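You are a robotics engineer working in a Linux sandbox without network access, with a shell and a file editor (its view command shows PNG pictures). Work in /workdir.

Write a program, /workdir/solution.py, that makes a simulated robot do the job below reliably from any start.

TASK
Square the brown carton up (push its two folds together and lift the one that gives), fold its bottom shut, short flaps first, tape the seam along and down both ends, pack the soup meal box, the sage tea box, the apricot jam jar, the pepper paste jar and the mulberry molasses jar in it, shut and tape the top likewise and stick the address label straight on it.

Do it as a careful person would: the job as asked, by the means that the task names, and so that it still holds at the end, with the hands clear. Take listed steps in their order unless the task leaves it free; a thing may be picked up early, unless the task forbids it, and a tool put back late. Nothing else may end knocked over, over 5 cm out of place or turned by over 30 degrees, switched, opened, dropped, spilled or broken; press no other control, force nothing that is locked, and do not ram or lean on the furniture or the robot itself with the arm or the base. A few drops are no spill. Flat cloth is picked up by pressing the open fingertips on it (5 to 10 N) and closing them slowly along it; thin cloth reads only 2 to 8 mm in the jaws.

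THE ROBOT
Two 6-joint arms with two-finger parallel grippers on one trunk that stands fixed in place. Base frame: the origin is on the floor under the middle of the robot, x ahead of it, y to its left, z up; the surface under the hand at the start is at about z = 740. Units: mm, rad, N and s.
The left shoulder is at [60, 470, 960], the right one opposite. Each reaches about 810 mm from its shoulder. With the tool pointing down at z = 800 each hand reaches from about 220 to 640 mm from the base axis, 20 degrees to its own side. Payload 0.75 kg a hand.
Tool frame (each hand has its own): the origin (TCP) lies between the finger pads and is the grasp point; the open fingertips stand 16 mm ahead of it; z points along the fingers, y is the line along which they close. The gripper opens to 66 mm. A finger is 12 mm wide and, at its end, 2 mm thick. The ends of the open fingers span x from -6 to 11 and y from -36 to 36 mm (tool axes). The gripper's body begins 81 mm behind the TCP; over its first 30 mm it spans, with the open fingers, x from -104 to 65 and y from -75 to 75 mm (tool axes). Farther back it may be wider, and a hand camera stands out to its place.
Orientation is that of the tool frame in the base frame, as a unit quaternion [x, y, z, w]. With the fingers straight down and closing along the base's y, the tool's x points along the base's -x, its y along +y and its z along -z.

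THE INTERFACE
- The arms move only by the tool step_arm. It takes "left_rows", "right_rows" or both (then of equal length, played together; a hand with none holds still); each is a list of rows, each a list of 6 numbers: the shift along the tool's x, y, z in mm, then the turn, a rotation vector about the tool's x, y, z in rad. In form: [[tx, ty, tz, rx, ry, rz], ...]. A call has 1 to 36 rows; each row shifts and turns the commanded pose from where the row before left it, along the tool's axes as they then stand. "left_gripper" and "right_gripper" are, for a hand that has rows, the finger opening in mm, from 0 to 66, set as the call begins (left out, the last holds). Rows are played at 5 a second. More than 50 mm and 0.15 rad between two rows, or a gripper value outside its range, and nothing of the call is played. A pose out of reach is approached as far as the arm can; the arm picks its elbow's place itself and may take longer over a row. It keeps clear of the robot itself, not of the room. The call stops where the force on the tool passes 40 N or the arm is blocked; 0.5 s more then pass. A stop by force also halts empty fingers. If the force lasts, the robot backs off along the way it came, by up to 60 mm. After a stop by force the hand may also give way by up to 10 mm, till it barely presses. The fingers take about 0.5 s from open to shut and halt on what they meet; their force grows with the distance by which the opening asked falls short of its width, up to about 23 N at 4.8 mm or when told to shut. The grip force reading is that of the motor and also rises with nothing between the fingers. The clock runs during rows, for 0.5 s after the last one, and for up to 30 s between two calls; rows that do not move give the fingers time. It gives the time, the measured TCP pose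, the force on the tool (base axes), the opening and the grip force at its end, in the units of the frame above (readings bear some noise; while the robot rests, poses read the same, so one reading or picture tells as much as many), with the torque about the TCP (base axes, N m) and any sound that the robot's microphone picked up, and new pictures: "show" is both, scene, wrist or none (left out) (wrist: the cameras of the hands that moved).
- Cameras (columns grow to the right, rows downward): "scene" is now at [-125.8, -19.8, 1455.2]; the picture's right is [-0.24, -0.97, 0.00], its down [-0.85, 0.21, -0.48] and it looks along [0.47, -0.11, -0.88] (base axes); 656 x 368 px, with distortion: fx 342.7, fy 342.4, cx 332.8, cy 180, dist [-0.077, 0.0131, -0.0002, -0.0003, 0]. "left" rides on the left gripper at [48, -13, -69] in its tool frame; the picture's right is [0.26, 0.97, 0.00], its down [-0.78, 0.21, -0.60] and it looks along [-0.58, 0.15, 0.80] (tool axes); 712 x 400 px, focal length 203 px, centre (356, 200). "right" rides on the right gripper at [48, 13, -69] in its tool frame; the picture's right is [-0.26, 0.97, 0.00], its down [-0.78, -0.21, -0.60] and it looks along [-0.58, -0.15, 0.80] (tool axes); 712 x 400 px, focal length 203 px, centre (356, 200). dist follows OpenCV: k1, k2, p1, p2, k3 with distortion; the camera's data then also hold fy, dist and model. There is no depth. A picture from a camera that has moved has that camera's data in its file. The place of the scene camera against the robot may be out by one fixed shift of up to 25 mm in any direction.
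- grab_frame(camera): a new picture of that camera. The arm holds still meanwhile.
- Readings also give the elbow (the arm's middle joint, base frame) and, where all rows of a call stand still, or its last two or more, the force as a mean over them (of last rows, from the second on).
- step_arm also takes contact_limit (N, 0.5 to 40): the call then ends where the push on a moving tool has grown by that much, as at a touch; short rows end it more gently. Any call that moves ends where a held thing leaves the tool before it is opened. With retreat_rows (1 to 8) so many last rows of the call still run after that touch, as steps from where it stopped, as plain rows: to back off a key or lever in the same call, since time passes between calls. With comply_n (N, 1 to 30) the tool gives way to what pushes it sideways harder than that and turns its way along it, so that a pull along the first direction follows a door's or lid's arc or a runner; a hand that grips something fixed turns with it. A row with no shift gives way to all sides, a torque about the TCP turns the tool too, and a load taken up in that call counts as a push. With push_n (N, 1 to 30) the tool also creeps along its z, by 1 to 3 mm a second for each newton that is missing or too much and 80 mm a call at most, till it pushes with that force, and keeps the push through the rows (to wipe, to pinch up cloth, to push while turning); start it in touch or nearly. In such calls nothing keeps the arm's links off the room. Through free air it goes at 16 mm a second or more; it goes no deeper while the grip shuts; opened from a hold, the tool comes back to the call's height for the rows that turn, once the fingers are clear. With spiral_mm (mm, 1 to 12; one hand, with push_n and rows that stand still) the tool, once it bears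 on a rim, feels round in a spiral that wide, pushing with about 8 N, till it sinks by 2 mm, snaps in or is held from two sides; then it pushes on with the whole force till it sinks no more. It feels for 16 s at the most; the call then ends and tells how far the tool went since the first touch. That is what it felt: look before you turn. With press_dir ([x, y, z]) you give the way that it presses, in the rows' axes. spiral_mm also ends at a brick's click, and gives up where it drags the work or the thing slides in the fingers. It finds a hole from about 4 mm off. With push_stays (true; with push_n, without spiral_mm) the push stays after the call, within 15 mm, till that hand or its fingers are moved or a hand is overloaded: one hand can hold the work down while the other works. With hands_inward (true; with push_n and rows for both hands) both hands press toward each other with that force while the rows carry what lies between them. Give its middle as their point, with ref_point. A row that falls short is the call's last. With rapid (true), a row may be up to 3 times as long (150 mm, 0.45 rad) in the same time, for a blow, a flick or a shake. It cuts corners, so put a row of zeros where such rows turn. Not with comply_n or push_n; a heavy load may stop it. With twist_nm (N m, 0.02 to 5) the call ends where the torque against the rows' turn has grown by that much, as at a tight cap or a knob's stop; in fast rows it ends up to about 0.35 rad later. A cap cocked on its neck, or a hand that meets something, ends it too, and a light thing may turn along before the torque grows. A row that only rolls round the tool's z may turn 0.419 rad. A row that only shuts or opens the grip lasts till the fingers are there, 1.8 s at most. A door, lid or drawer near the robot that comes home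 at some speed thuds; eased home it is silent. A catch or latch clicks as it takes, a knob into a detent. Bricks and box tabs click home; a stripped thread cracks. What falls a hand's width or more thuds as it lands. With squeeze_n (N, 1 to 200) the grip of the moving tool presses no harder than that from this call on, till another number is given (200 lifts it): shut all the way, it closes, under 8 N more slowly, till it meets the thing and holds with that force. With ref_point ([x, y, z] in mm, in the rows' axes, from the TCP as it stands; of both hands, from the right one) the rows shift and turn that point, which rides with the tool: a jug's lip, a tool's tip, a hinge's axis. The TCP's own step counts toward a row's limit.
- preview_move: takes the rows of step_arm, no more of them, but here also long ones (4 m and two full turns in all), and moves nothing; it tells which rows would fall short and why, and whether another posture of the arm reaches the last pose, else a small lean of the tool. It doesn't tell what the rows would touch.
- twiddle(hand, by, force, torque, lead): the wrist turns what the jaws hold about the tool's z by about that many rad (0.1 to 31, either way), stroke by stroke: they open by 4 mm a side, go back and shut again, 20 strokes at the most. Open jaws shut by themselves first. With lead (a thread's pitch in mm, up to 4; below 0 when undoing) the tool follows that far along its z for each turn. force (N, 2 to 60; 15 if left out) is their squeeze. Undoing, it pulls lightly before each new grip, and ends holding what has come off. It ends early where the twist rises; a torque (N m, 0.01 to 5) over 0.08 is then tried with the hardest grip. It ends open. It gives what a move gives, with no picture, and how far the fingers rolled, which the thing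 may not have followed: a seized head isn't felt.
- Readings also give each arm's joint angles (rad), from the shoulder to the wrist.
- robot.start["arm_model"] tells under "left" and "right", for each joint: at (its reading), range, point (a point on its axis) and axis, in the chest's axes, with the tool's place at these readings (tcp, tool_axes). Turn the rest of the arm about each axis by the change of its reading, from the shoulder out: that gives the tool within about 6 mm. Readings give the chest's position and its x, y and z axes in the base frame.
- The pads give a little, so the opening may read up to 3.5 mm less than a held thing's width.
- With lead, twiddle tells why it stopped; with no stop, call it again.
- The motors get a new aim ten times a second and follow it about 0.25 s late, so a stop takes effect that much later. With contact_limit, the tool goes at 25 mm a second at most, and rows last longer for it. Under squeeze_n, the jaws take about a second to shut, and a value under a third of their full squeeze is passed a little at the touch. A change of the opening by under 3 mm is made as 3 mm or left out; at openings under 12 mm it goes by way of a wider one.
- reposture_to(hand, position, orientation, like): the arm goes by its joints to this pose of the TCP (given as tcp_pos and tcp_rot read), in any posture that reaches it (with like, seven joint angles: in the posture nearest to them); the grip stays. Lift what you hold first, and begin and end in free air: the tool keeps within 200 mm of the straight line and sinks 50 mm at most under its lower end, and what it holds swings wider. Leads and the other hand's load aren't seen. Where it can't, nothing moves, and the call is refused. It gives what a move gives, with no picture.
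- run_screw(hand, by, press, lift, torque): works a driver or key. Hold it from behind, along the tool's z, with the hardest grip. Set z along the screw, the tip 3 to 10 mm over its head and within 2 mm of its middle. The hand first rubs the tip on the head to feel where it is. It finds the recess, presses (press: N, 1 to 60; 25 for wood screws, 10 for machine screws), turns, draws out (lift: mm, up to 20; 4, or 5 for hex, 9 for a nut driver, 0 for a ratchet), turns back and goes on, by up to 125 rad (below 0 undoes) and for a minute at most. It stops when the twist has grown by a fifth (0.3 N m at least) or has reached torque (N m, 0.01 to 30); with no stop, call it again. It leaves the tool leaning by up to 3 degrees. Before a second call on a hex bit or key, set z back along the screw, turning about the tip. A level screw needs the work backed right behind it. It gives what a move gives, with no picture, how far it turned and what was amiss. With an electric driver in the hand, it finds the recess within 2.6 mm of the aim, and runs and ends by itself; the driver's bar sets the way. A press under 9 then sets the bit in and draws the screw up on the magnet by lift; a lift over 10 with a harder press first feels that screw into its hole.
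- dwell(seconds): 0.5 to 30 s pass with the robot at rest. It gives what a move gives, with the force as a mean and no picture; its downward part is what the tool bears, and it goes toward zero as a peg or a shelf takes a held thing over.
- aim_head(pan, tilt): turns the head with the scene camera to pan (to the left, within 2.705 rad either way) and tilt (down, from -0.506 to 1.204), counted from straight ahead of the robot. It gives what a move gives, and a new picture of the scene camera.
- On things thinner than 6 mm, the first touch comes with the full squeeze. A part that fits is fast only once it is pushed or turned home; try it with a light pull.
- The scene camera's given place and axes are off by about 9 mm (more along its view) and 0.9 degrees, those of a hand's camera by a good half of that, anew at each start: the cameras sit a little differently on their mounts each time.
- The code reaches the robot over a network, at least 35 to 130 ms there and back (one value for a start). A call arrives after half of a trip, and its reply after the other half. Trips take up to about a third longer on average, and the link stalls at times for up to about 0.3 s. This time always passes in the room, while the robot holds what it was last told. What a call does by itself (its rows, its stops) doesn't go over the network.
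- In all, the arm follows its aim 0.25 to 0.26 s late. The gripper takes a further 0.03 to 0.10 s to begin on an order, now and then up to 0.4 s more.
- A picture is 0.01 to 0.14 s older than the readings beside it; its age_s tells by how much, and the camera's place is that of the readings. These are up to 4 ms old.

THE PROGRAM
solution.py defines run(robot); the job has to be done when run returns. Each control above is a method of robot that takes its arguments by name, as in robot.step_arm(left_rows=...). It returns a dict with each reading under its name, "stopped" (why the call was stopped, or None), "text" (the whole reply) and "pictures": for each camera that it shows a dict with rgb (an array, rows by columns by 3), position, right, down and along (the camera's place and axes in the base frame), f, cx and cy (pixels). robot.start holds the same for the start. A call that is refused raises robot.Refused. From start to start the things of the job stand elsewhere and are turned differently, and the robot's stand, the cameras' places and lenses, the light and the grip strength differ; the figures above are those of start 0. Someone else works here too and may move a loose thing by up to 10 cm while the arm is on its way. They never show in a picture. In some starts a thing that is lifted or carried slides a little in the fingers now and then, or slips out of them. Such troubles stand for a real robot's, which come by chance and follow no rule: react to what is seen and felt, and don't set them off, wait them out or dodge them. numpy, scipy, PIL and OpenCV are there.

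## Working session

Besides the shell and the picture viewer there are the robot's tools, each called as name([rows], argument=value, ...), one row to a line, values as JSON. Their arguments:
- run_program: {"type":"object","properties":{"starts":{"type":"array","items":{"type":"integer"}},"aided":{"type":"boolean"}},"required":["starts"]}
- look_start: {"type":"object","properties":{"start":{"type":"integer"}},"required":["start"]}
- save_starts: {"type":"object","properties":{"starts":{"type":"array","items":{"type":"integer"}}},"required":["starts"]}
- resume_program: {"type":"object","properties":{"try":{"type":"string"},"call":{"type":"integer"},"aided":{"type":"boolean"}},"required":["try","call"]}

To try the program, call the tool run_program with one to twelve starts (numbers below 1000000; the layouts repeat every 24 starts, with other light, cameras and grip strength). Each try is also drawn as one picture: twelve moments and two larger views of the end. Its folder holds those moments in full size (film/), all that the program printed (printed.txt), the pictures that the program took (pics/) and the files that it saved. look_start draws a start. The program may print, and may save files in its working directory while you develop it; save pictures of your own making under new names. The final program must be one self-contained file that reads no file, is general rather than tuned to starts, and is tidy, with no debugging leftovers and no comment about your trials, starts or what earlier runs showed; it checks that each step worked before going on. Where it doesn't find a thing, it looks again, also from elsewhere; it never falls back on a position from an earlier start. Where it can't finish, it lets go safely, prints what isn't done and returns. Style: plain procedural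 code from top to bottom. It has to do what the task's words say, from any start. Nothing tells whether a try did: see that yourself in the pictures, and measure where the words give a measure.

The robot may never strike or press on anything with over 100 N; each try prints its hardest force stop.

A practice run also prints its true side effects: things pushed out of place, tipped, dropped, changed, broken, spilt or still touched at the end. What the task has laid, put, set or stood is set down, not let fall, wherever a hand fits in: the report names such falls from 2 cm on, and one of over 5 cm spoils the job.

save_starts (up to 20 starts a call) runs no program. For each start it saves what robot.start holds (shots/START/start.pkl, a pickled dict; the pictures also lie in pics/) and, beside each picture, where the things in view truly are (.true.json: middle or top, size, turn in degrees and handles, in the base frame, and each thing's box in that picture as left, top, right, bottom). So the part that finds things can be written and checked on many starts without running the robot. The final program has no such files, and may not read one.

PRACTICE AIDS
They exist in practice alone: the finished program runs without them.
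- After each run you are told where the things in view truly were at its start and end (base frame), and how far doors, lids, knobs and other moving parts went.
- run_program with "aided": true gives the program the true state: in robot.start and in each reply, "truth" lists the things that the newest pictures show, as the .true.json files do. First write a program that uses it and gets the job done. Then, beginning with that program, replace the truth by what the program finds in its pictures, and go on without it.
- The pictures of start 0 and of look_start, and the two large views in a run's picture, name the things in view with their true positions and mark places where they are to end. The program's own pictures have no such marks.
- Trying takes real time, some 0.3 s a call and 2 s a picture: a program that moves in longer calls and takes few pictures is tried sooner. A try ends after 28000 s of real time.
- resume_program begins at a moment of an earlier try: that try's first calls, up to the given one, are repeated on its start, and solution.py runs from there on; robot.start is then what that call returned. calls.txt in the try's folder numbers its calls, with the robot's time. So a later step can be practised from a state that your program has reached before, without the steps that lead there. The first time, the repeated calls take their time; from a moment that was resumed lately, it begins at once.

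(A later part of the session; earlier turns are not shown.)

resume_program(try="088_start0", call=212, aided=true)

```text
start 0: the program ran to its end; ended at 402 s after 35 calls; force stops 0; side effects: none; picture: runs/091_start0/film.png
truly, at the start (base frame, mm): brown carton middle [395.0, -225.0, 742.0], turned -90.0 degrees; soup meal box middle [424.0, 32.0, 754.0], turned -46.0 degrees; brown carton inside top [350.0, -225.0, 818.0], turned -90.0 degrees; sage tea box middle [385.0, 181.0, 753.0], turned 118.0 degrees; apricot jam jar middle [268.0, 204.0, 770.0], turned 156.0 degrees; pepper paste jar middle [531.0, 94.0, 770.0], turned 77.0 degrees; mulberry molasses jar middle [290.0, 120.0, 770.0], turned -90.0 degrees; address label middle [520.0, -15.0, 815.0], turned -90.0 degrees; brown carton left bottom flap middle [310.0, -190.0, 748.0], turned to 0.0 degrees (shut 90.0, open 0.0); brown carton left wall middle [395.0, -190.0, 748.0], turned to 2.0 degrees (shut 90.0, open 0.0); brown carton front bottom flap middle [306.0, -225.0, 742.0], turned to 0.0 degrees (shut 90.0, open 0.0); brown carton left top flap middle [480.0, -190.0, 748.0], turned to 0.0 degrees (shut 90.0, open 0.0); brown carton front top flap middle [484.0, -225.0, 742.0], turned to 0.0 degrees (shut 90.0, open 0.0); label feeder middle [546.0, -15.0, 777.0], turned -90.0 degrees; brown carton back bottom flap middle [306.0, -375.0, 751.0], turned to 0.0 degrees (shut 90.0, open 0.0); brown carton back wall middle [395.0, -375.0, 751.0], turned to 178.0 degrees (shut 90.0, open 0.0)
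truly, at the end (base frame, mm): brown carton middle [277.0, -177.0, 866.0], turned -90.0 degrees; soup meal box middle [440.0, 211.0, 754.0], turned 60.0 degrees; sage tea box middle [537.0, 342.0, 753.0], turned 90.0 degrees; apricot jam jar middle [396.0, 345.0, 770.0], turned 126.0 degrees; pepper paste jar middle [335.0, 252.0, 770.0], turned 122.0 degrees; mulberry molasses jar middle [277.0, 343.0, 770.0], turned -30.0 degrees; address label middle [520.0, -15.0, 815.0], turned -90.0 degrees; brown carton right wall middle [354.0, -291.0, 866.0], turned to 89.0 degrees (shut 90.0, open 0.0); brown carton right bottom flap middle [354.0, -252.0, 915.0], turned to 87.3 degrees (shut 90.0, open 0.0); red tape gun middle [414.0, -606.0, 769.0], turned 10.0 degrees; brown carton front bottom flap middle [305.0, -177.0, 944.0], turned to 45.7 degrees (shut 90.0, open 0.0); brown carton right top flap middle [353.0, -291.0, 782.0], turned to -0.0 degrees (shut 90.0, open 0.0); brown carton back bottom flap middle [404.0, -180.0, 944.0], turned to 44.5 degrees (shut 90.0, open 0.0)
truly, parts that move: brown carton left bottom flap turns from 90 (shut) to 0 (open) degrees: 0 at the start, 0 to 105.5 on the way, 87.4 at the end; brown carton left wall turns from 90 (shut) to 0 (open) degrees: 2 at the start, 2 to 89 on the way, 89 at the end; brown carton front bottom flap turns from 90 (shut) to 0 (open) degrees: 0 at the start, 0 to 90.3 on the way, 45.7 at the end; brown carton left top flap turns from 90 (shut) to 0 (open) degrees: 0 at the start, 0 to 0 on the way, 0 at the end; brown carton front top flap turns from 90 (shut) to 0 (open) degrees: 0 at the start, -1.6 to 4.9 on the way, 1 at the end; brown carton back bottom flap turns from 90 (shut) to 0 (open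) degrees: 0 at the start, -2.6 to 90.3 on the way, 44.5 at the end; brown carton back wall turns from 90 (shut) to 0 (open) degrees: 178 at the start, 91 to 178 on the way, 91 at the end; brown carton right bottom flap turns from 90 (shut) to 0 (open) degrees: -0 at the start, -0 to 104.4 on the way, 87.3 at the end
fold_shut 248
```

```bash
cd /workdir; ./lg 091 | grep -v touch_down
```

```text
#214 look C[268, -171, 866] y-90 t90 bB-2
 carton [347. -173. -0.] skew -1 [-1. 1. -4. -1.] cerr [1.8 -1.3 -0. ]
#219 both l[274 -82 922] F[1 -3 8] w52 r[273 -262 923] F[3 2 6] w52 lag [0 -3 10] [1 3 3] => C[266, -174, 866] y-90 t90 bB-2 fT1 lB105 rB104
#221 both l[310 -92 947] F[-4 8 8] w51 r[311 -254 947] F[-2 -1 6] w51 lag [2 -2 12] [4 1 6] => C[265, -174, 866] y-90 t90 bB-2 fB45 fT2 lB89 rB89
#223 both l[312 -91 939] F[1 -2 8] w33 r[313 -254 939] F[-6 0 8] w33 lag [-2 -5 13] [0 4 6] => C[269, -174, 866] y-90 t90 bB-2 fB56 lB89 rB88
#225 both l[314 -89 933] F[1 -6 8] w20 r[316 -255 934] F[-7 2 10] w21 lag [-5 -6 15] [-2 7 9] => C[270, -173, 866] y-90 t90 bB-2 fB66 fT-1 lB89 rB89
#227 both l[317 -94 951] F[-2 2 -3] w56 r[319 -252 953] F[-1 -1 -3] w56 lag [-3 0 1] [-1 1 3] => C[275, -174, 866] y-90 t90 bB-2 fB40 fT-1 lB88 rB84
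#229 fold_short_flaps l[318 -1 1040] F[0 0 -4] w56 r[319 -345 1040] F[0 1 -4] w56 lag [-2 1 1] [-1 0 1] => C[283, -177, 866] y-90 t90 bB-2 fB30 lB87 rB81
 carton [359. -178. 1.] skew -2 [32. 88. -6. 88.] cerr [-0.5 -1.6 1.1]
#238 both l[296 -168 983] F[-4 13 -2] w0 r[452 -186 989] F[11 4 0] w0 lag [-1 1 -1] [1 -1 1] => C[281, -177, 866] y-90 t90 bB-2 fB30 lB87 rB81
#240 both l[314 -170 950] F[-5 2 6] w0 r[408 -189 975] F[12 1 7] w0 lag [-18 -10 7] [8 -5 10] => C[271, -178, 866] y-90 t90 bB31 fB73 fT4 lB89 rB88
#242 both l[320 -172 936] F[3 -6 13] w0 r[394 -186 936] F[-1 2 15] w0 lag [1 -7 24] [0 3 13] => C[275, -178, 866] y-90 t90 bB90 bT3 fB90 lB90 rB90
#244 both l[298 -171 982] F[0 0 -4] w0 r[437 -184 994] F[-8 -4 -1] w0 lag [-2 -1 -2] [-1 1 2]
#245 fold_long_flaps l[297 -169 1033] F[-4 13 -2] w0 r[440 -186 1043] F[0 0 -4] w0 lag [-2 0 0] [2 -1 1]
 carton [363. -179. -1.] skew 2 [52. 90. 54. 90.] cerr [8.5 -1.2 -1.3]
== fold_shut: call 248
```

```bash
cd /workdir; ls; wc -l src/*.py dev/*.py; cat solution.py; cat src/a_base.py
```

```text
dev
dry.py
lg
m
mont.py
pics
runs
shots
solution.py
src
start0
tmp
z
  389 src/a_base.py
  220 src/b_see.py
  192 src/c_survey.py
   57 src/d_carton.py
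  151 src/d_goods.py
  106 src/e_erect.py
   66 src/f_close.py
   17 src/z_run.py
   56 dev/edge.py
  123 dev/harness.py
  140 dev/job.py
   47 dev/kin.py
   25 dev/lay.py
  169 dev/mot.py
   21 dev/survey0.py
   33 dev/vis.py
 1812 total
import sys; sys.path.insert(0,'/workdir/dev')
from harness import *
def run(robot):
    begin(robot); steps((fold_shut,BOTTOM_RIM))
"""Square up a flat carton, tape its bottom, pack it, tape its top and label it.

Units are mm and N; angles are in degrees, except for joints and rows. A pose is a pair of
position and rotation matrix in the base frame. The joint readings are calibrated against the
cameras first, and all poses in this file are true poses.
"""
import itertools
import re
from types import SimpleNamespace

import cv2
import numpy as np
from scipy.spatial.transform import Rotation

SIDE = {'left': 1, 'right': -1}
TABLE = 740

UPPER_ARM, FOREARM, HAND, CRANK = 305.9, 300.0, 199.7, 0.1974
JOINT_RANGE = np.array([[-3.054, 3.054], [-1.815, 1.222], [0.035, 3.106],
                        [-3.054, 3.054], [-1.832, 2.199], [-3.054, 3.054]])
STIFFNESS = np.array([85, 230, 190, 45, 120, 20.0])  # N m per rad
# How far the joints sag for each metre of the wrist's and the tool's lever, and how far they trail unloaded (rad).
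WRIST_SAG = np.array([0, 0.0354, 0.0246, 0, 0, 0])
TOOL_SAG = np.array([0, 0.0106, 0.0026, 0.044, 0.033, 0])
PLAY = np.array([0.005, 0.0032, 0.0055, 0.0031, 0.0021, 0.0069])
TIP = 0, 0, 16
NO_LOAD = 0, (0, 0, 0)  # a weight, and where it hangs in the tool

state = SimpleNamespace()


class Trouble(Exception):
    """A step did not work."""


# ---------------------------------------------------------------- geometry

def vec(*values):
    return np.array(values, float)


def unit(v):
    return v / np.linalg.norm(v, axis=-1, keepdims=True)


def sin(angle):
    return np.sin(np.radians(angle))


def cos(angle):
    return np.cos(np.radians(angle))


def heading(v):
    return np.degrees(np.arctan2(v[1], v[0]))


def wrap(angle, period=360):
    return (angle + period / 2) % period - period / 2


def rot_x(angle):
    c, s = cos(angle), sin(angle)
    return np.array([[1, 0, 0], [0, c, -s], [0, s, c]])


def rot_y(angle):
    c, s = cos(angle), sin(angle)
    return np.array([[c, 0, s], [0, 1, 0], [-s, 0, c]])


def rot_z(angle):
    c, s = cos(angle), sin(angle)
    return np.array([[c, -s, 0], [s, c, 0], [0, 0, 1]])


def turn_of(matrix):
    return Rotation.from_matrix(matrix).as_rotvec()


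def matrix_of(turn):
    return Rotation.from_rotvec(turn).as_matrix()


def facing(yaw, pitch=0, roll=0):
    """Tool axes whose fingers lean from straight down toward yaw; unrolled, the camera is below."""
    return rot_z(yaw) @ rot_y(180 - pitch) @ rot_z(roll)


def tip_at(point, axes, tip=TIP):
    """The pose that has the fingertips, or another place of the tool, at a point."""
    return point - axes @ tip, axes


def shifted(pose, by):
    return pose[0] + by, pose[1]


def raised(pose, height):
    return shifted(pose, vec(0, 0, height))


def backed(pose, by):
    return shifted(pose, -by * pose[1][:, 2])


def between(a, b, part):
    return a[0] + part * (b[0] - a[0]), a[1] @ matrix_of(part * turn_of(a[1].T @ b[1]))


# ---------------------------------------------------------------- the arms

def shoulder(hand):
    return vec(60, 470 * SIDE[hand], 960)


def forward(hand, joints):
    """The tool's pose at these joint angles."""
    q = np.degrees(joints + vec(0, CRANK, -CRANK, 0, 0, 0))
    mirror = -SIDE[hand]
    upper = rot_z(mirror * q[0]) @ rot_y(q[1])
    fore = upper @ rot_y(q[2])
    axes = fore @ rot_z(mirror * q[3]) @ rot_y(q[4]) @ rot_z(mirror * q[5])
    return shoulder(hand) + UPPER_ARM * upper[:, 2] + FOREARM * fore[:, 2] + HAND * axes[:, 2], axes


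def inverse(hand, pose, near=None):
    """Joint angles for a pose, with the wrist's posture nearest to near; None if out of reach."""
    wrist = pose[0] - HAND * pose[1][:, 2] - shoulder(hand)
    reach = np.linalg.norm(wrist)
    if not 60 < reach < UPPER_ARM + FOREARM - 1:
        return None
    pan = np.arctan2(wrist[1], wrist[0])
    tilt = np.arccos(wrist[2] / reach)
    tilt -= np.arccos((UPPER_ARM ** 2 + reach ** 2 - FOREARM ** 2) / (2 * UPPER_ARM * reach))
    bend = np.arccos((reach ** 2 - UPPER_ARM ** 2 - FOREARM ** 2) / (2 * UPPER_ARM * FOREARM))
    m = (rot_z(np.degrees(pan)) @ rot_y(np.degrees(tilt + bend))).T @ pose[1]
    a, b, c = np.arctan2(m[1, 2], m[0, 2]), np.arccos(np.clip(m[2, 2], -1, 1)), np.arctan2(m[2, 1], -m[2, 0])
    mirror = vec(-1, 1, 1, -1, 1, -1) if hand == 'left' else 1
    plain = vec(pan, tilt - CRANK, bend + CRANK, a, b, c) * mirror
    flipped = wrap(vec(pan, tilt - CRANK, bend + CRANK, a + np.pi, -b, c + np.pi), 2 * np.pi) * mirror
    if near is None or np.abs(plain - near).sum() < np.abs(flipped - near).sum():
        return plain
    return flipped


def joint_room(joints):
    """How far the nearest joint is from its stop."""
    if joints is None:
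        return -1
    return min((joints - JOINT_RANGE[:, 0]).min(), (JOINT_RANGE[:, 1] - joints).min())


def reachable(hand, poses, near=None, room=0.1):
    """Whether the arm can follow these poses without a jump and with something to spare."""
    for k, pose in enumerate(poses):
        joints = inverse(hand, pose, near)
        if joints is None or joint_room(joints - state.errors[hand][:6]) < room or joints[2] < 0.35 + room:
            return False
        if k and np.abs(joints - near).max() > 1:
            return False
        near = joints
    return True


def joint_readings(hand):
    return np.delete(state.reply[hand + '_joint angles'], 2)


def joints_now(hand):
    return joint_readings(hand) + state.errors[hand][:6]


def pose_now(hand):
    return forward(hand, joints_now(hand))


def pose_reading(hand):
    return vec(*state.reply[hand + '_tcp_pos']), Rotation.from_quat(state.reply[hand + '_tcp_rot']).as_matrix()


def opening(hand):
    return state.reply[hand + '_gripper_width']


def levers(hand, joints, *points):
    """How points that ride with the tool move with each joint, in m per rad."""
    def places(trial):
        position, axes = forward(hand, trial)
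        return position + np.array(points) @ axes.T

    return (np.array([places(joints + 1e-5 * axis) for axis in np.eye(6)]) - places(joints)).swapaxes(0, 1) / 1e-2


def pressing(hand, pose, force, point=TIP):
    """The aim under which the soft arm, standing at pose, exerts a force at a point of the tool."""
    joints = inverse(hand, pose, joints_now(hand))
    if joints is None:
        raise Trouble(f'a place is out of the {hand} arm\'s reach')
    return forward(hand, joints + levers(hand, joints, point)[0] @ force / STIFFNESS)


def order_for(hand, joints, senses):
    """The joint readings to ask for so that the joints, turning in these senses, get to these true angles."""
    tool, wrist, load = levers(hand, joints, (0, 0, 0), (0, 0, -HAND), state.load[hand][1])[..., 2]
    sag = -(TOOL_SAG * tool + WRIST_SAG * wrist + state.load[hand][0] * load / STIFFNESS)
    return joints - state.errors[hand][:6] + state.trim[hand] - sag + senses * (PLAY + 0.45 * np.abs(sag))


# ---------------------------------------------------------------- keeping clear

def hull(pose, width=66):
    """Points on the outside of a hand."""
    half = width / 2
    points = [(x * (6 + 24 * t), y * (half + 3 + 29 * t), 16 - 82 * t)
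              for t in np.linspace(0, 1, 5) for x in (-1, 0, 1) for y in (-1, 1)]
    points += itertools.product((-22, 22), range(-75, 76, 25), (-81, -110))
    points += [(x, y, z) for x, z in ((45, -66), (68, -78), (72, -105)) for y in (-35, 0, 35)]
    points += itertools.product((-60, -104), (-15, 15), (-86, -125))
    points += itertools.product((-40, 40), (-40, 40), (-150, -200, -240))
    return pose[0] + np.array(points) @ pose[1].T


def block(middle, yaw, half, top):
    """An upright block on the table."""
    return SimpleNamespace(middle=vec(*middle[:2], 0), yaw=yaw, half=vec(*half), top=top)


def beside(points, thing):
    """How far points lie from a block, seen from above."""
    return (np.abs((points - thing.middle) @ rot_z(thing.yaw))[..., :2] - thing.half).max(-1)


def clearance(points, but=()):
    """The least distance of these points from the known things."""
    least = np.inf
    for name, thing in state.things.items():
        if name not in but:
            least = min(least, np.maximum(beside(points, thing), points[:, 2] - thing.top).min())
    return least


# ---------------------------------------------------------------- moving

def call(control, **arguments):
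    reply = getattr(state.robot, control)(**arguments)
    if 'time_s' in reply:
        state.reply = reply
    return reply


def lay_out(ways, step, turn):
    """Cut the ways of both hands into poses that lie one row apart."""
    paths = {hand: [state.aim[hand]] for hand in ways}
    for ends in zip(*ways.values()):
        legs = [(paths[hand][-1], end) for hand, end in zip(ways, ends)]
        rows = max(max(np.linalg.norm(b[0] - a[0]) / step, np.linalg.norm(turn_of(a[1].T @ b[1])) / turn)
                   for a, b in legs)
        for hand, (a, b) in zip(ways, legs):
            paths[hand] += [between(a, b, part) for part in np.linspace(0, 1, int(rows) + 2)[1:]]
    return paths


def orders_for(hand, path):
    """For each pose of a path: the pose to ask for, and the senses in which the joints turn there."""
    joints, orders = inverse(hand, path[0], joints_now(hand)), [(state.order[hand], state.senses[hand])]
    for pose in path[1:]:
        before, joints = joints, inverse(hand, pose, joints)
        if joints is None or joint_room(joints - state.errors[hand][:6]) < 0.02:
            raise Trouble(f'a place is out of the {hand} arm\'s reach')
        senses = np.clip(orders[-1][1] + (joints - (joints if before is None else before)) / 0.002, -1, 1)
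        orders.append((forward(hand, order_for(hand, joints, senses)), senses))
    return orders


def move(ways, step=30, turn=0.09, wait=0, grip=None, **options):
    """Move hands through poses ({hand: pose or list of poses}); tells why it stopped, if it did."""
    ways = {hand: [way] if isinstance(way, tuple) else list(way) for hand, way in ways.items()}
    paths = {hand: path + path[-1:] * wait for hand, path in lay_out(ways, step, turn).items()}
    orders = {hand: orders_for(hand, path) for hand, path in paths.items()}
    for hand in ways if grip is not None else ():
        options[hand + '_gripper'] = grip[hand] if isinstance(grip, dict) else grip
    count = len(next(iter(paths.values()))) - 1
    for first in range(0, count, 36):
        last = min(first + 36, count)
        for hand in ways:
            options[hand + '_rows'] = [np.r_[a[1].T @ (b[0] - a[0]), turn_of(a[1].T @ b[1])].tolist()
                                       for (a, _), (b, _) in itertools.pairwise(orders[hand][first:last + 1])]
        leads = {hand: state.order[hand][0] - pose_reading(hand)[0] for hand in ways}
        reply = call('step_arm', **options)
        for hand in ways:
            state.aim[hand], (state.order[hand], state.senses[hand]) = paths[hand][last], orders[hand][last]
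            if reply['stopped']:
                note_stop(hand, orders[hand][first:last + 1], leads[hand], reply)
        if reply['stopped']:
            if 'left the tool' not in reply['stopped'] or any(state.load[hand][0] for hand in ways):
                return reply['stopped']
            # A flap has slipped from between empty fingers: go on with the rest of the way.
            done = min(count, first + int(re.search(r'in row (\d+)', reply['text']).group(1)) + 1)
            return move({hand: path[done:] for hand, path in paths.items()}, step * 1.01, turn * 1.01)
    return None


def note_stop(hand, orders, lead, reply):
    """Work out where the robot's command, which began a call with this lead on the tool, lies after a stop."""
    state.aim[hand], state.order[hand] = pose_now(hand), pose_reading(hand)
    row = re.search(r'in row (\d+)', reply['text'])
    if row:
        k = min(int(row.group(1)), len(orders) - 1)
        (a, _), (b, state.senses[hand]) = orders[k - 1], orders[k]
        if 'on the row\'s line' in reply['text']:
            along = b[0] - a[0]
            state.order[hand] = between(a, b, (pose_reading(hand)[0] + lead - a[0]) @ along / max(along @ along, 1e-6))


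def go(hand, way, **options):
    return move({hand: way}, **options)


def nudge(hand, by, **options):
    return go(hand, shifted(state.aim[hand], vec(*by)), **options)


def set_grip(hand, width, **options):
    return go(hand, state.aim[hand], grip=width, wait=3, **options)


def touch_down(hand, pose, force=6):
    """Lower a hand onto what lies under it at about this pose; tells how much higher that was."""
    go(hand, raised(pose, 22), step=15)
    settle(hand)
    go(hand, raised(pose, 12), step=4)
    if not go(hand, raised(pose, -25), step=3, contact_limit=force):
        raise Trouble(f'the {hand} hand found nothing to bear on')
    return pose_now(hand)[0][2] - pose[0][2]


def settle(hand, within=2):
    """In free air, work off what the arm still lags behind its aim."""
    for _ in range(3):
        if np.abs(state.aim[hand][0] - pose_now(hand)[0]).max() < within:
            break
        short = inverse(hand, state.aim[hand], joints_now(hand)) - joints_now(hand)
        state.trim[hand] = state.trim[hand] + np.clip(short, -0.02, 0.02) * (short * state.senses[hand] > 0)
        state.senses[hand] = np.where(np.abs(short) > 0.002, np.sign(short), state.senses[hand])
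        go(hand, state.aim[hand], wait=1)


def swing(hand, joints, halvings=3):
    """Go to these joint angles, all joints together."""
    state.trim[hand] = np.zeros(6)
    senses = np.sign(joints - joints_now(hand))
    order = np.clip(order_for(hand, joints, senses), *JOINT_RANGE.T)
    position, axes = forward(hand, order)
    try:
        call('reposture_to', hand=hand, position=position.tolist(), like=np.insert(order, 2, 0).tolist(),
             orientation=Rotation.from_matrix(axes).as_quat().tolist())
        state.aim[hand], state.order[hand], state.senses[hand] = forward(hand, joints), (position, axes), senses
    except state.robot.Refused:
        if not halvings:
            raise Trouble(f'the {hand} arm finds no way') from None
        swing(hand, (joints_now(hand) + joints) / 2, halvings - 1)
        swing(hand, joints, halvings - 1)


def travel(hand, pose, near=None):
    """Take an empty hand to a pose, over whatever stands in between."""
    start, end = joints_now(hand), inverse(hand, pose, near)
    if end is None or joint_room(end - state.errors[hand][:6]) < 0.01:
        raise Trouble(f'a place is out of the {hand} arm\'s reach')
    wanted = min(30, *(clearance(hull(forward(hand, joints))) - 5 for joints in (start, end)))
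    routes = [[start, end]]
    for lift in (0.15, 0.3, 0.5, 0.7):
        up = vec(0, -lift, 0, 0, 0, 0)
        routes += [[start, (start + end) / 2 + up, end], [start, start + up, end + up, end]]

    def room(route):
        return min(clearance(hull(forward(hand, a + part * (b - a))))
                   for a, b in itertools.pairwise(route) for part in np.linspace(0, 1, 16))

    route = next((route for route in routes if room(route) >= wanted), None) or max(routes, key=room)
    for joints in route[1:]:
        swing(hand, joints)


def park(*hands):
    """Take hands out of the scene camera's view of the table."""
    for hand in hands:
        travel(hand, (vec(230, 540 * SIDE[hand], 1080), facing(20 * SIDE[hand], 15)))
```

```bash
cd /workdir; cat dev/harness.py; cat lg; cat src/d_carton.py src/f_close.py src/z_run.py
```

```text
"""development only: loads src/*.py as one module, logs, checkpoints"""
import sys,glob,os,pickle,json,types,time,traceback,re
import numpy as np, cv2
np.set_printoptions(precision=1,suppress=True,linewidth=220)
def build(): return ''.join(open(f).read() for f in sorted(glob.glob('/workdir/src/*.py')))
m=types.ModuleType('main'); sys.modules['main']=m
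for f in sorted(glob.glob('/workdir/src/*.py')): exec(compile(open(f).read(),f,'exec'),m.__dict__)
from main import *
D=types.SimpleNamespace(marks=[],n=0,truth={},fresh=[],verbose=False,log=None)
def T(n): return D.truth[n]
def C(n): return vec(*D.truth[n]['centre'])
def tsum():
    out=[]
    for t in D.fresh:
        n=t['name'].replace('brown carton','C')
        if 'moves' in t:
            if abs(t['now'])>1.5: out.append(n[2:].replace('bottom flap','B').replace('top flap','T').replace(' ','').replace('wall','W').replace('front','f').replace('back','b').replace('left','l').replace('right','r')+'%d'%t['now'])
        elif n=='C': out.append('C%s y%d t%d'%([int(x) for x in t['centre']],t['yaw'],t['tilt']))
    return ' '.join(sorted(out))
def say(*a):
    print(*a); D.log.write(' '.join(map(str,a))+'\n')
def note(*a): D.log.write(' '.join(map(str,a))+'\n')
class Proxy:
    def __init__(s,r): s.r=r; s.start=r.start; s.Refused=r.Refused
    def __getattr__(s,name):
        def f(**k):
            who=[x.name for x in traceback.extract_stack()[:-1] if '/src/' in x.filename and x.name not in('call','move','go','<lambda>')]
            D.n+=1
            try: r=getattr(s.r,name)(**k)
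            except s.r.Refused as e: say('#%d REFUSED'%D.n,who,str(e)[:200]); raise
            if r.get('truth') is not None and r.get('pictures'):
                D.fresh=r['truth']; D.truth.update({t['name']:t for t in r['truth']})
            rd=r if 'time_s' in r else state.reply
            for c,p in (r.get('pictures') or {}).items():
                cv2.imwrite(f'im/{D.n:03d}{c[0]}.png',p['rgb'][:,:,::-1])
                pickle.dump(dict(data={a:b for a,b in p.items() if a!='rgb'},read={a:b for a,b in rd.items() if a not in('pictures','truth','arm_model')},truth=r.get('truth'),known=dict(D.truth),errors=state.errors,things=state.things,gains=state.gains),open(f'im/{D.n:03d}{c[0]}.pkl','wb'))
            line='#%d %s'%(D.n,'.'.join(who[-2:]) or name)
            for h in SIDE:
                if h+'_rows' in k or k.get('hand')==h:
                    p=forward(h,np.delete(rd[h+'_joint angles'],2)+state.errors[h][:6])[0]
                    line+=' %s%s F%s w%.0f'%(h[0],p.round().astype(int),np.round(rd[h+'_ft_force']).astype(int),rd[h+'_gripper_width'])
            line+=''.join(' '+l for l in r['text'].split('\n') if l.startswith('heard'))
            if r.get('stopped'): line+=' STOP '+str(r['stopped'])[:70]
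            if r.get('pictures'): line+=' '+tsum()
            odd=r.get('stopped') and 'as much as was asked' not in r['text']
            (say if odd or (D.verbose and name!='dwell') else note)(line)
            return r
        return f
def checkpoint(name):
    d={k:v for k,v in vars(state).items() if k not in('robot','reply')}
    pickle.dump(dict(state=d,n=D.n,truth=D.truth,t=state.reply['time_s'],q=np.r_[joint_readings('left'),joint_readings('right')]),open('st/%04d.pkl'%D.n,'wb'))
    note('== %s: call %d'%(name,D.n)); D.marks.append('%s %d'%(name,D.n))
def begin(robot,verbose=False):
    os.makedirs('im',exist_ok=True); os.makedirs('st',exist_ok=True); D.log=open('log.txt','w',buffering=1); D.verbose=verbose
    m.start_up(Proxy(robot)); D.n=0
    D.truth={t['name']:t for t in robot.start.get('truth') or []}
    if robot.start['time_s']>0:
        q=np.r_[joint_readings('left'),joint_readings('right')]
        for f in sorted(glob.glob('/workdir/runs/*/st/*.pkl'),reverse=True):
            if int(f.split('/')[3][:3])<79: continue
            s=pickle.load(open(f,'rb'))
            if abs(s['t']-robot.start['time_s'])<0.6 and np.abs(s['q']-q).max()<0.01:
                vars(state).update(s['state']); D.n=s['n']; D.truth=s['truth']; return
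        raise SystemExit('no checkpoint')
def steps(*fs):
    for f in fs:
        f,*a=f if isinstance(f,tuple) else (f,)
        t=time.process_time()
        try: f(*a)
        except Exception as e:
            say('FAILED',f.__name__,repr(e),[(x.name,x.lineno) for x in traceback.extract_tb(e.__traceback__)][1:]); checkpoint('failed'); look(); print(' | '.join(D.marks)); return False
        checkpoint(f.__name__)
    print(' | '.join(D.marks)); return True
def away():
    state.robot.r.aim_head(pan=2.6,tilt=-0.4)
def load(f):
    """offline: a saved picture as a view"""
    d=pickle.load(open(f[:-4]+'.pkl','rb')); name={'s':'scene','l':'left','r':'right'}[f[-5]]
    class R:
        def grab_frame(s,camera): return dict(d['read'],pictures={name:dict(d['data'],rgb=cv2.imread(f)[:,:,::-1])})
        def dwell(s,**k): return d['read']
    state.robot=R(); state.reply=d['read']; state.errors=d['errors']; state.things=d['things']; D.truth=d['known']; D.fresh=d['truth'] or []
    if d.get('gains'): state.gains=dict(d['gains'])
    elif getattr(D,'dir',None)!=os.path.dirname(f): state.gains={}
    D.dir=os.path.dirname(f)
    return look(name)
def bgr(v): return np.uint8(np.clip(v.shot.rgb[:,:,::-1],0,255)).copy()
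def sheet(ims,cols,scale=1,name='/workdir/tmp/m.png'):
    ims=[cv2.resize(i,None,fx=scale,fy=scale,interpolation=cv2.INTER_AREA if scale<1 else cv2.INTER_CUBIC) for i in ims]
    H,Wd=max(i.shape[0] for i in ims),max(i.shape[1] for i in ims); ims=[np.pad(i,((0,H-i.shape[0]),(0,Wd-i.shape[1]),(0,0))) for i in ims]
    ims+=[ims[0]*0]*(-len(ims)%cols); cv2.imwrite(name,np.vstack([np.hstack(ims[i:i+cols]) for i in range(0,len(ims),cols)]))
def dots(im,v,P,col=(0,255,255),s=1):
    for u in project(v,np.reshape(P,(-1,3)))*s:
        if 0<=u[0]<im.shape[1] and 0<=u[1]<im.shape[0]: im[int(u[1]),int(u[0])]=col
def pics(run,pat='*'): return sorted(glob.glob('/workdir/runs/%s/im/%s.png'%(run,pat)))
def terr():
    """errors of the noted places against the truth"""
    out=[]
    for n,p in state.places.items():
        k={'flat carton':'brown carton','tape gun':'red tape gun','label':'address label'}.get(n,n)
        if k not in D.truth: continue
        t=T(k); c=vec(*(t['handles'][0] if 'gun' in k else t['centre'])); e=p[:2]-c[:2]
        a=wrap(p[2]-t['yaw']-(90 if n in('flat carton','label') else 0),180)
        out.append('%s(%.0f,%.0f%s)'%(n[:4],*e,'' if 'jar' in n else ',%.0f'%a))
    return ' '.join(out)

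_move=m.move
def _logged(ways,**k):
    r=_move(ways,**k)
    note('      lag',*[(pose_now(h)[0]-state.aim[h][0]).round().astype(int) for h in ways]); return r
m.move=move=_logged

def cerr():
    """the noted carton place against the truth"""
    F={t['name'][13:]:t for t in D.fresh if t['name'].startswith('brown carton ')}
    if 'inside' in F and D.truth['brown carton'] in D.fresh:
        t=D.truth['brown carton']; c=vec(*(F['inside']['top'] if t['tilt']>45 else t['centre']))
        return 'cerr %s'%np.round([*(state.carton[:2]-c[:2]),wrap(state.carton[2]-t['yaw']-90,180)],1)
    return 'cerr ?'
_locate=m.locate_carton
def _loc(*a,**k):
    r=_locate(*a,**k); note('      carton',state.carton.round(),'skew %.0f'%r[0],r[1].round(),cerr()); return r
m.locate_carton=locate_carton=_loc
#!/bin/bash
# lg run [from-mark [to-mark]]: part of a run's log, lags joined to their lines
f=$(ls -d /workdir/runs/$1*|head -1)/log.txt
if [ -z "$2" ]; then cat $f; else sed -n "/== $2/,/== ${3:-zzzz}/p" $f; fi | sed -z 's/\n      lag/ lag/g; s/  */ /g; s/\[ /[/g; s/STOP stopped in row/STOP/g; s/ (\(left\|right\) hand): the force on the tool changed by as[a-z ]*/ touch /g; s/\n#[0-9]* [a-z_.<>]*look C/ => C/g' | grep -v "look$\|travel.swing\|set_grip\|settle" | sed 's/^\(#[0-9]*\) [a-z_]*\./\1 /' | sed "s/ [blr]W[0-9]*//g" | cut -c1-${W:-190}


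# ---------------------------------------------------------------- seeing the open carton

BOTTOM_RIM, TOP_RIM = TABLE + 177, TABLE + 101  # the long flaps' hinges when that end is up
OPEN, SHUT = vec(0, 0, 0, 0), vec(90, 90, 90, 90)  # angles of the near, left, far and right flap
LYING = None


def carton_faces(rim, upper, lower, skew):
    """The standing carton with these flap angles at its ends or, with no rim, the carton on its side."""
    ring = np.array([(x * cos(skew), y + x * sin(skew), 0) for x, y in ((-78, -113), (-78, 113), (78, 113), (78, -113))])
    faces = []
    for k, (a, b) in enumerate(zip(ring, np.roll(ring, -1, 0))):
        along, hinge = unit(b - a), vec(0, 0, 47 if k % 2 else 50.5)
        faces.append((a - hinge, b - hinge, b + hinge, a + hinge))
        for sign, angle in ((1, upper[k]), (-1, lower[k])):
            flap = 77 * (sin(angle) * np.cross(along, vec(0, 0, 1)) + vec(0, 0, sign * cos(angle)))
            c, d = a + 4 * along + sign * hinge, b - 4 * along + sign * hinge
            faces.append((c, d, d + flap, c + flap))
    if rim is LYING:
        return np.array(faces) @ rot_y(-90).T + vec(0, 78 * sin(skew), TABLE + 78.5 * cos(skew))
    return np.array(faces) + vec(0, 0, rim - 50.5)


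def match_carton(view, faces, guess):
    """Roughly where near guess these faces best cover cardboard and leave the table free."""
    rgb = view.shot.rgb
    worth = np.float32(shows(rgb, CARD) | shows(rgb, TAPE)) - np.float32(shows(rgb, GREEN))
    middle, best = vec(*guess[:2], faces[..., 2].mean()), (-np.inf, guess)
    for turn in range(-30, 31, 10):
        cover = np.float32(silhouette(view, placed(faces, *guess[:2], guess[2] + turn)))
        score = cv2.matchTemplate(np.pad(worth, 70), cover, cv2.TM_CCORR) / np.sqrt(cover.sum()) - 0.05 * abs(turn)
        shift = vec(*np.unravel_index(score.argmax(), score.shape))[::-1] - 70
        if score.max() > best[0]:
            best = score.max(), vec(*on_level(view, project(view, middle) + shift, middle[2])[:2], guess[2] + turn)
    return best[1]


def note_carton(top, spread=0):
    state.things['carton'] = block(state.carton, state.carton[2], (80 + spread, 115 + spread), top)


def locate_carton(rim, upper=OPEN, lower=None, loose=3):
    """Measure the carton's place; tells its skew and the angles of its upper flaps, which may be loose degrees off."""
    lower = (SHUT if rim == TOP_RIM else OPEN) if lower is None else lower
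    for view in views_from_elsewhere():
        guess = match_carton(view, carton_faces(rim, upper, lower, 0), state.carton)
        figures, share = fit(lambda f: [(view, placed(carton_faces(rim, f[4:], lower, f[3]), *f[:3]), CARD)],
                             (*guess, 0, *upper), (15, 15, 8, 15 if rim is LYING else 3, *[loose] * 4), (16, 9, 5, 3))
        if share > 0.5:
            state.carton = figures[:3]
            faces = carton_faces(rim, figures[4:], lower, figures[3]).reshape(-1, 3)
            low, high = faces.min(0), faces.max(0)
            state.things['carton'] = block(placed((low + high) / 2, *state.carton), figures[2], (high - low)[:2] / 2, high[2])
            return figures[3], figures[4:]
    raise Trouble('the carton is not as it should be')


# ---------------------------------------------------------------- folding the flaps

NEAR, LEFT, FAR, RIGHT = range(4)


def flap_aim(hand, rim, side, angle, radius, axes, off=6, force=0, shift=(0, 0, 0), tip=TIP):
    """A hand's aim with a fingertip off a flap's outer face, this far from the hinge, pushing inward."""
    frame, outward, up = rot_z(state.carton[2]), rot_z(180 - 90 * side)[:, 0], vec(0, 0, 1)
    hinge = rim * up + (112 * outward - 3.5 * up if side in (LEFT, RIGHT) else 77 * outward)
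    normal = cos(angle) * outward + sin(angle) * up
    point = hinge + radius * (cos(angle) * up - sin(angle) * outward) + off * normal + shift
    return pressing(hand, tip_at(placed(point, *state.carton), frame @ axes, tip), -force * frame @ normal, tip)


def fold_short_flaps(rim, angles):
    """Fold both short flaps with one finger each, and roll the other fingers over the near flap to pin them."""
    def aim(hand, part, off=6, force=0, x=-46, roll=0, width=52):
        side, s = LEFT if hand == 'left' else RIGHT, SIDE[hand]
        return flap_aim(hand, rim, side, angles[side] + part * (95 - angles[side]), 58 - 22 * part,
                        facing(-90 * s, 60 + roll / 12, -s * roll), off, force, (x, 0, 0), (0, s * width / 2, 16))

    def both(*stages, **options):
        move({hand: [aim(hand, *stage) for stage in stages] for hand in SIDE}, **options)

    for hand in SIDE:
        travel(hand, raised(aim(hand, 0, 45), 40))
        set_grip(hand, 52)
    both((0, 45), (0, 8), *((part, 6, 5) for part in np.linspace(0.15, 1, 7)), step=9); look()
    both((1, 5, 5, -46, 45), (1, 5, 4, -42, 70), (1, 5, 4, -38, 90)); look()
    for x, width in ((-32, 34), (-27, 16)):
        both((1, 5, 4, x, 90, width), step=4, wait=1, grip=width); look()
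    both((1, 8, 0, -27, 90, 56), step=8, wait=1, grip=56); look()
    move({hand: [backed(state.aim[hand], 75), raised(backed(state.aim[hand], 100), 50)] for hand in SIDE}, step=12); look()


def fold_long_flaps(rim, angles, last):
    """Fold both long flaps together, so that the light carton stays where it is."""
    def aim(hand, part, off=6, force=0):
        side, yaw = (NEAR, -50) if hand == 'left' else (FAR, 130)
        angle = angles[side] + part * (last - angles[side])
        return flap_aim(hand, rim, side, angle, np.interp(angle, (30, 90), (60, 48)), facing(yaw, 48), off, force)

    def both(*stages, **options):
        move({hand: [aim(hand, *stage) for stage in stages] for hand in SIDE}, **options)

    for hand in SIDE:
        travel(hand, raised(aim(hand, 0, 40), 50))
        set_grip(hand, 0)
    both((0, 40), (0, 8), step=12); look()
    both(*((part, 6, 6) for part in np.linspace(0.1, 0.5, 4)), step=9); look()
    both(*((part, 6, 6) for part in np.linspace(0.6, 1, 4)), step=9); look()
    both((0.75,), (0.5,), (0.3, 25), step=12)
    move({hand: raised(state.aim[hand], 50) for hand in SIDE})


def fold_shut(rim):
    """Fold the short flaps and then the long ones, which spring back half way."""
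    _, angles = locate_carton(rim, loose=10)
    fold_short_flaps(rim, angles)
    park('left', 'right')
    locate_carton(rim, vec(30, 88, 0, 88))
    fold_long_flaps(rim, vec(30, 88, 0, 88), 92)
    park('left', 'right')
    locate_carton(rim, vec(52, 90, 52, 90))


# ---------------------------------------------------------------- the job

def start_up(robot):
    state.robot, state.reply, state.places, state.gains = robot, robot.start, {}, {}
    state.things = {'unknown': block((450, 0), 0, (250, 900), TABLE + 80), 'stand': block((100, 0), 0, (100, 700), 835)}
    state.errors = {'scene': np.zeros(7), 'left': np.zeros(12), 'right': np.zeros(12)}
    state.aim, state.order, state.senses, state.trim, state.load = {}, {}, {}, {}, {}
    for hand in SIDE:
        state.aim[hand], state.order[hand], state.load[hand] = pose_now(hand), pose_reading(hand), NO_LOAD
        state.senses[hand], state.trim[hand] = np.zeros(6), np.zeros(6)


def get_ready():
    park('left', 'right')
    call('aim_head', pan=-0.25, tilt=0.93)
```

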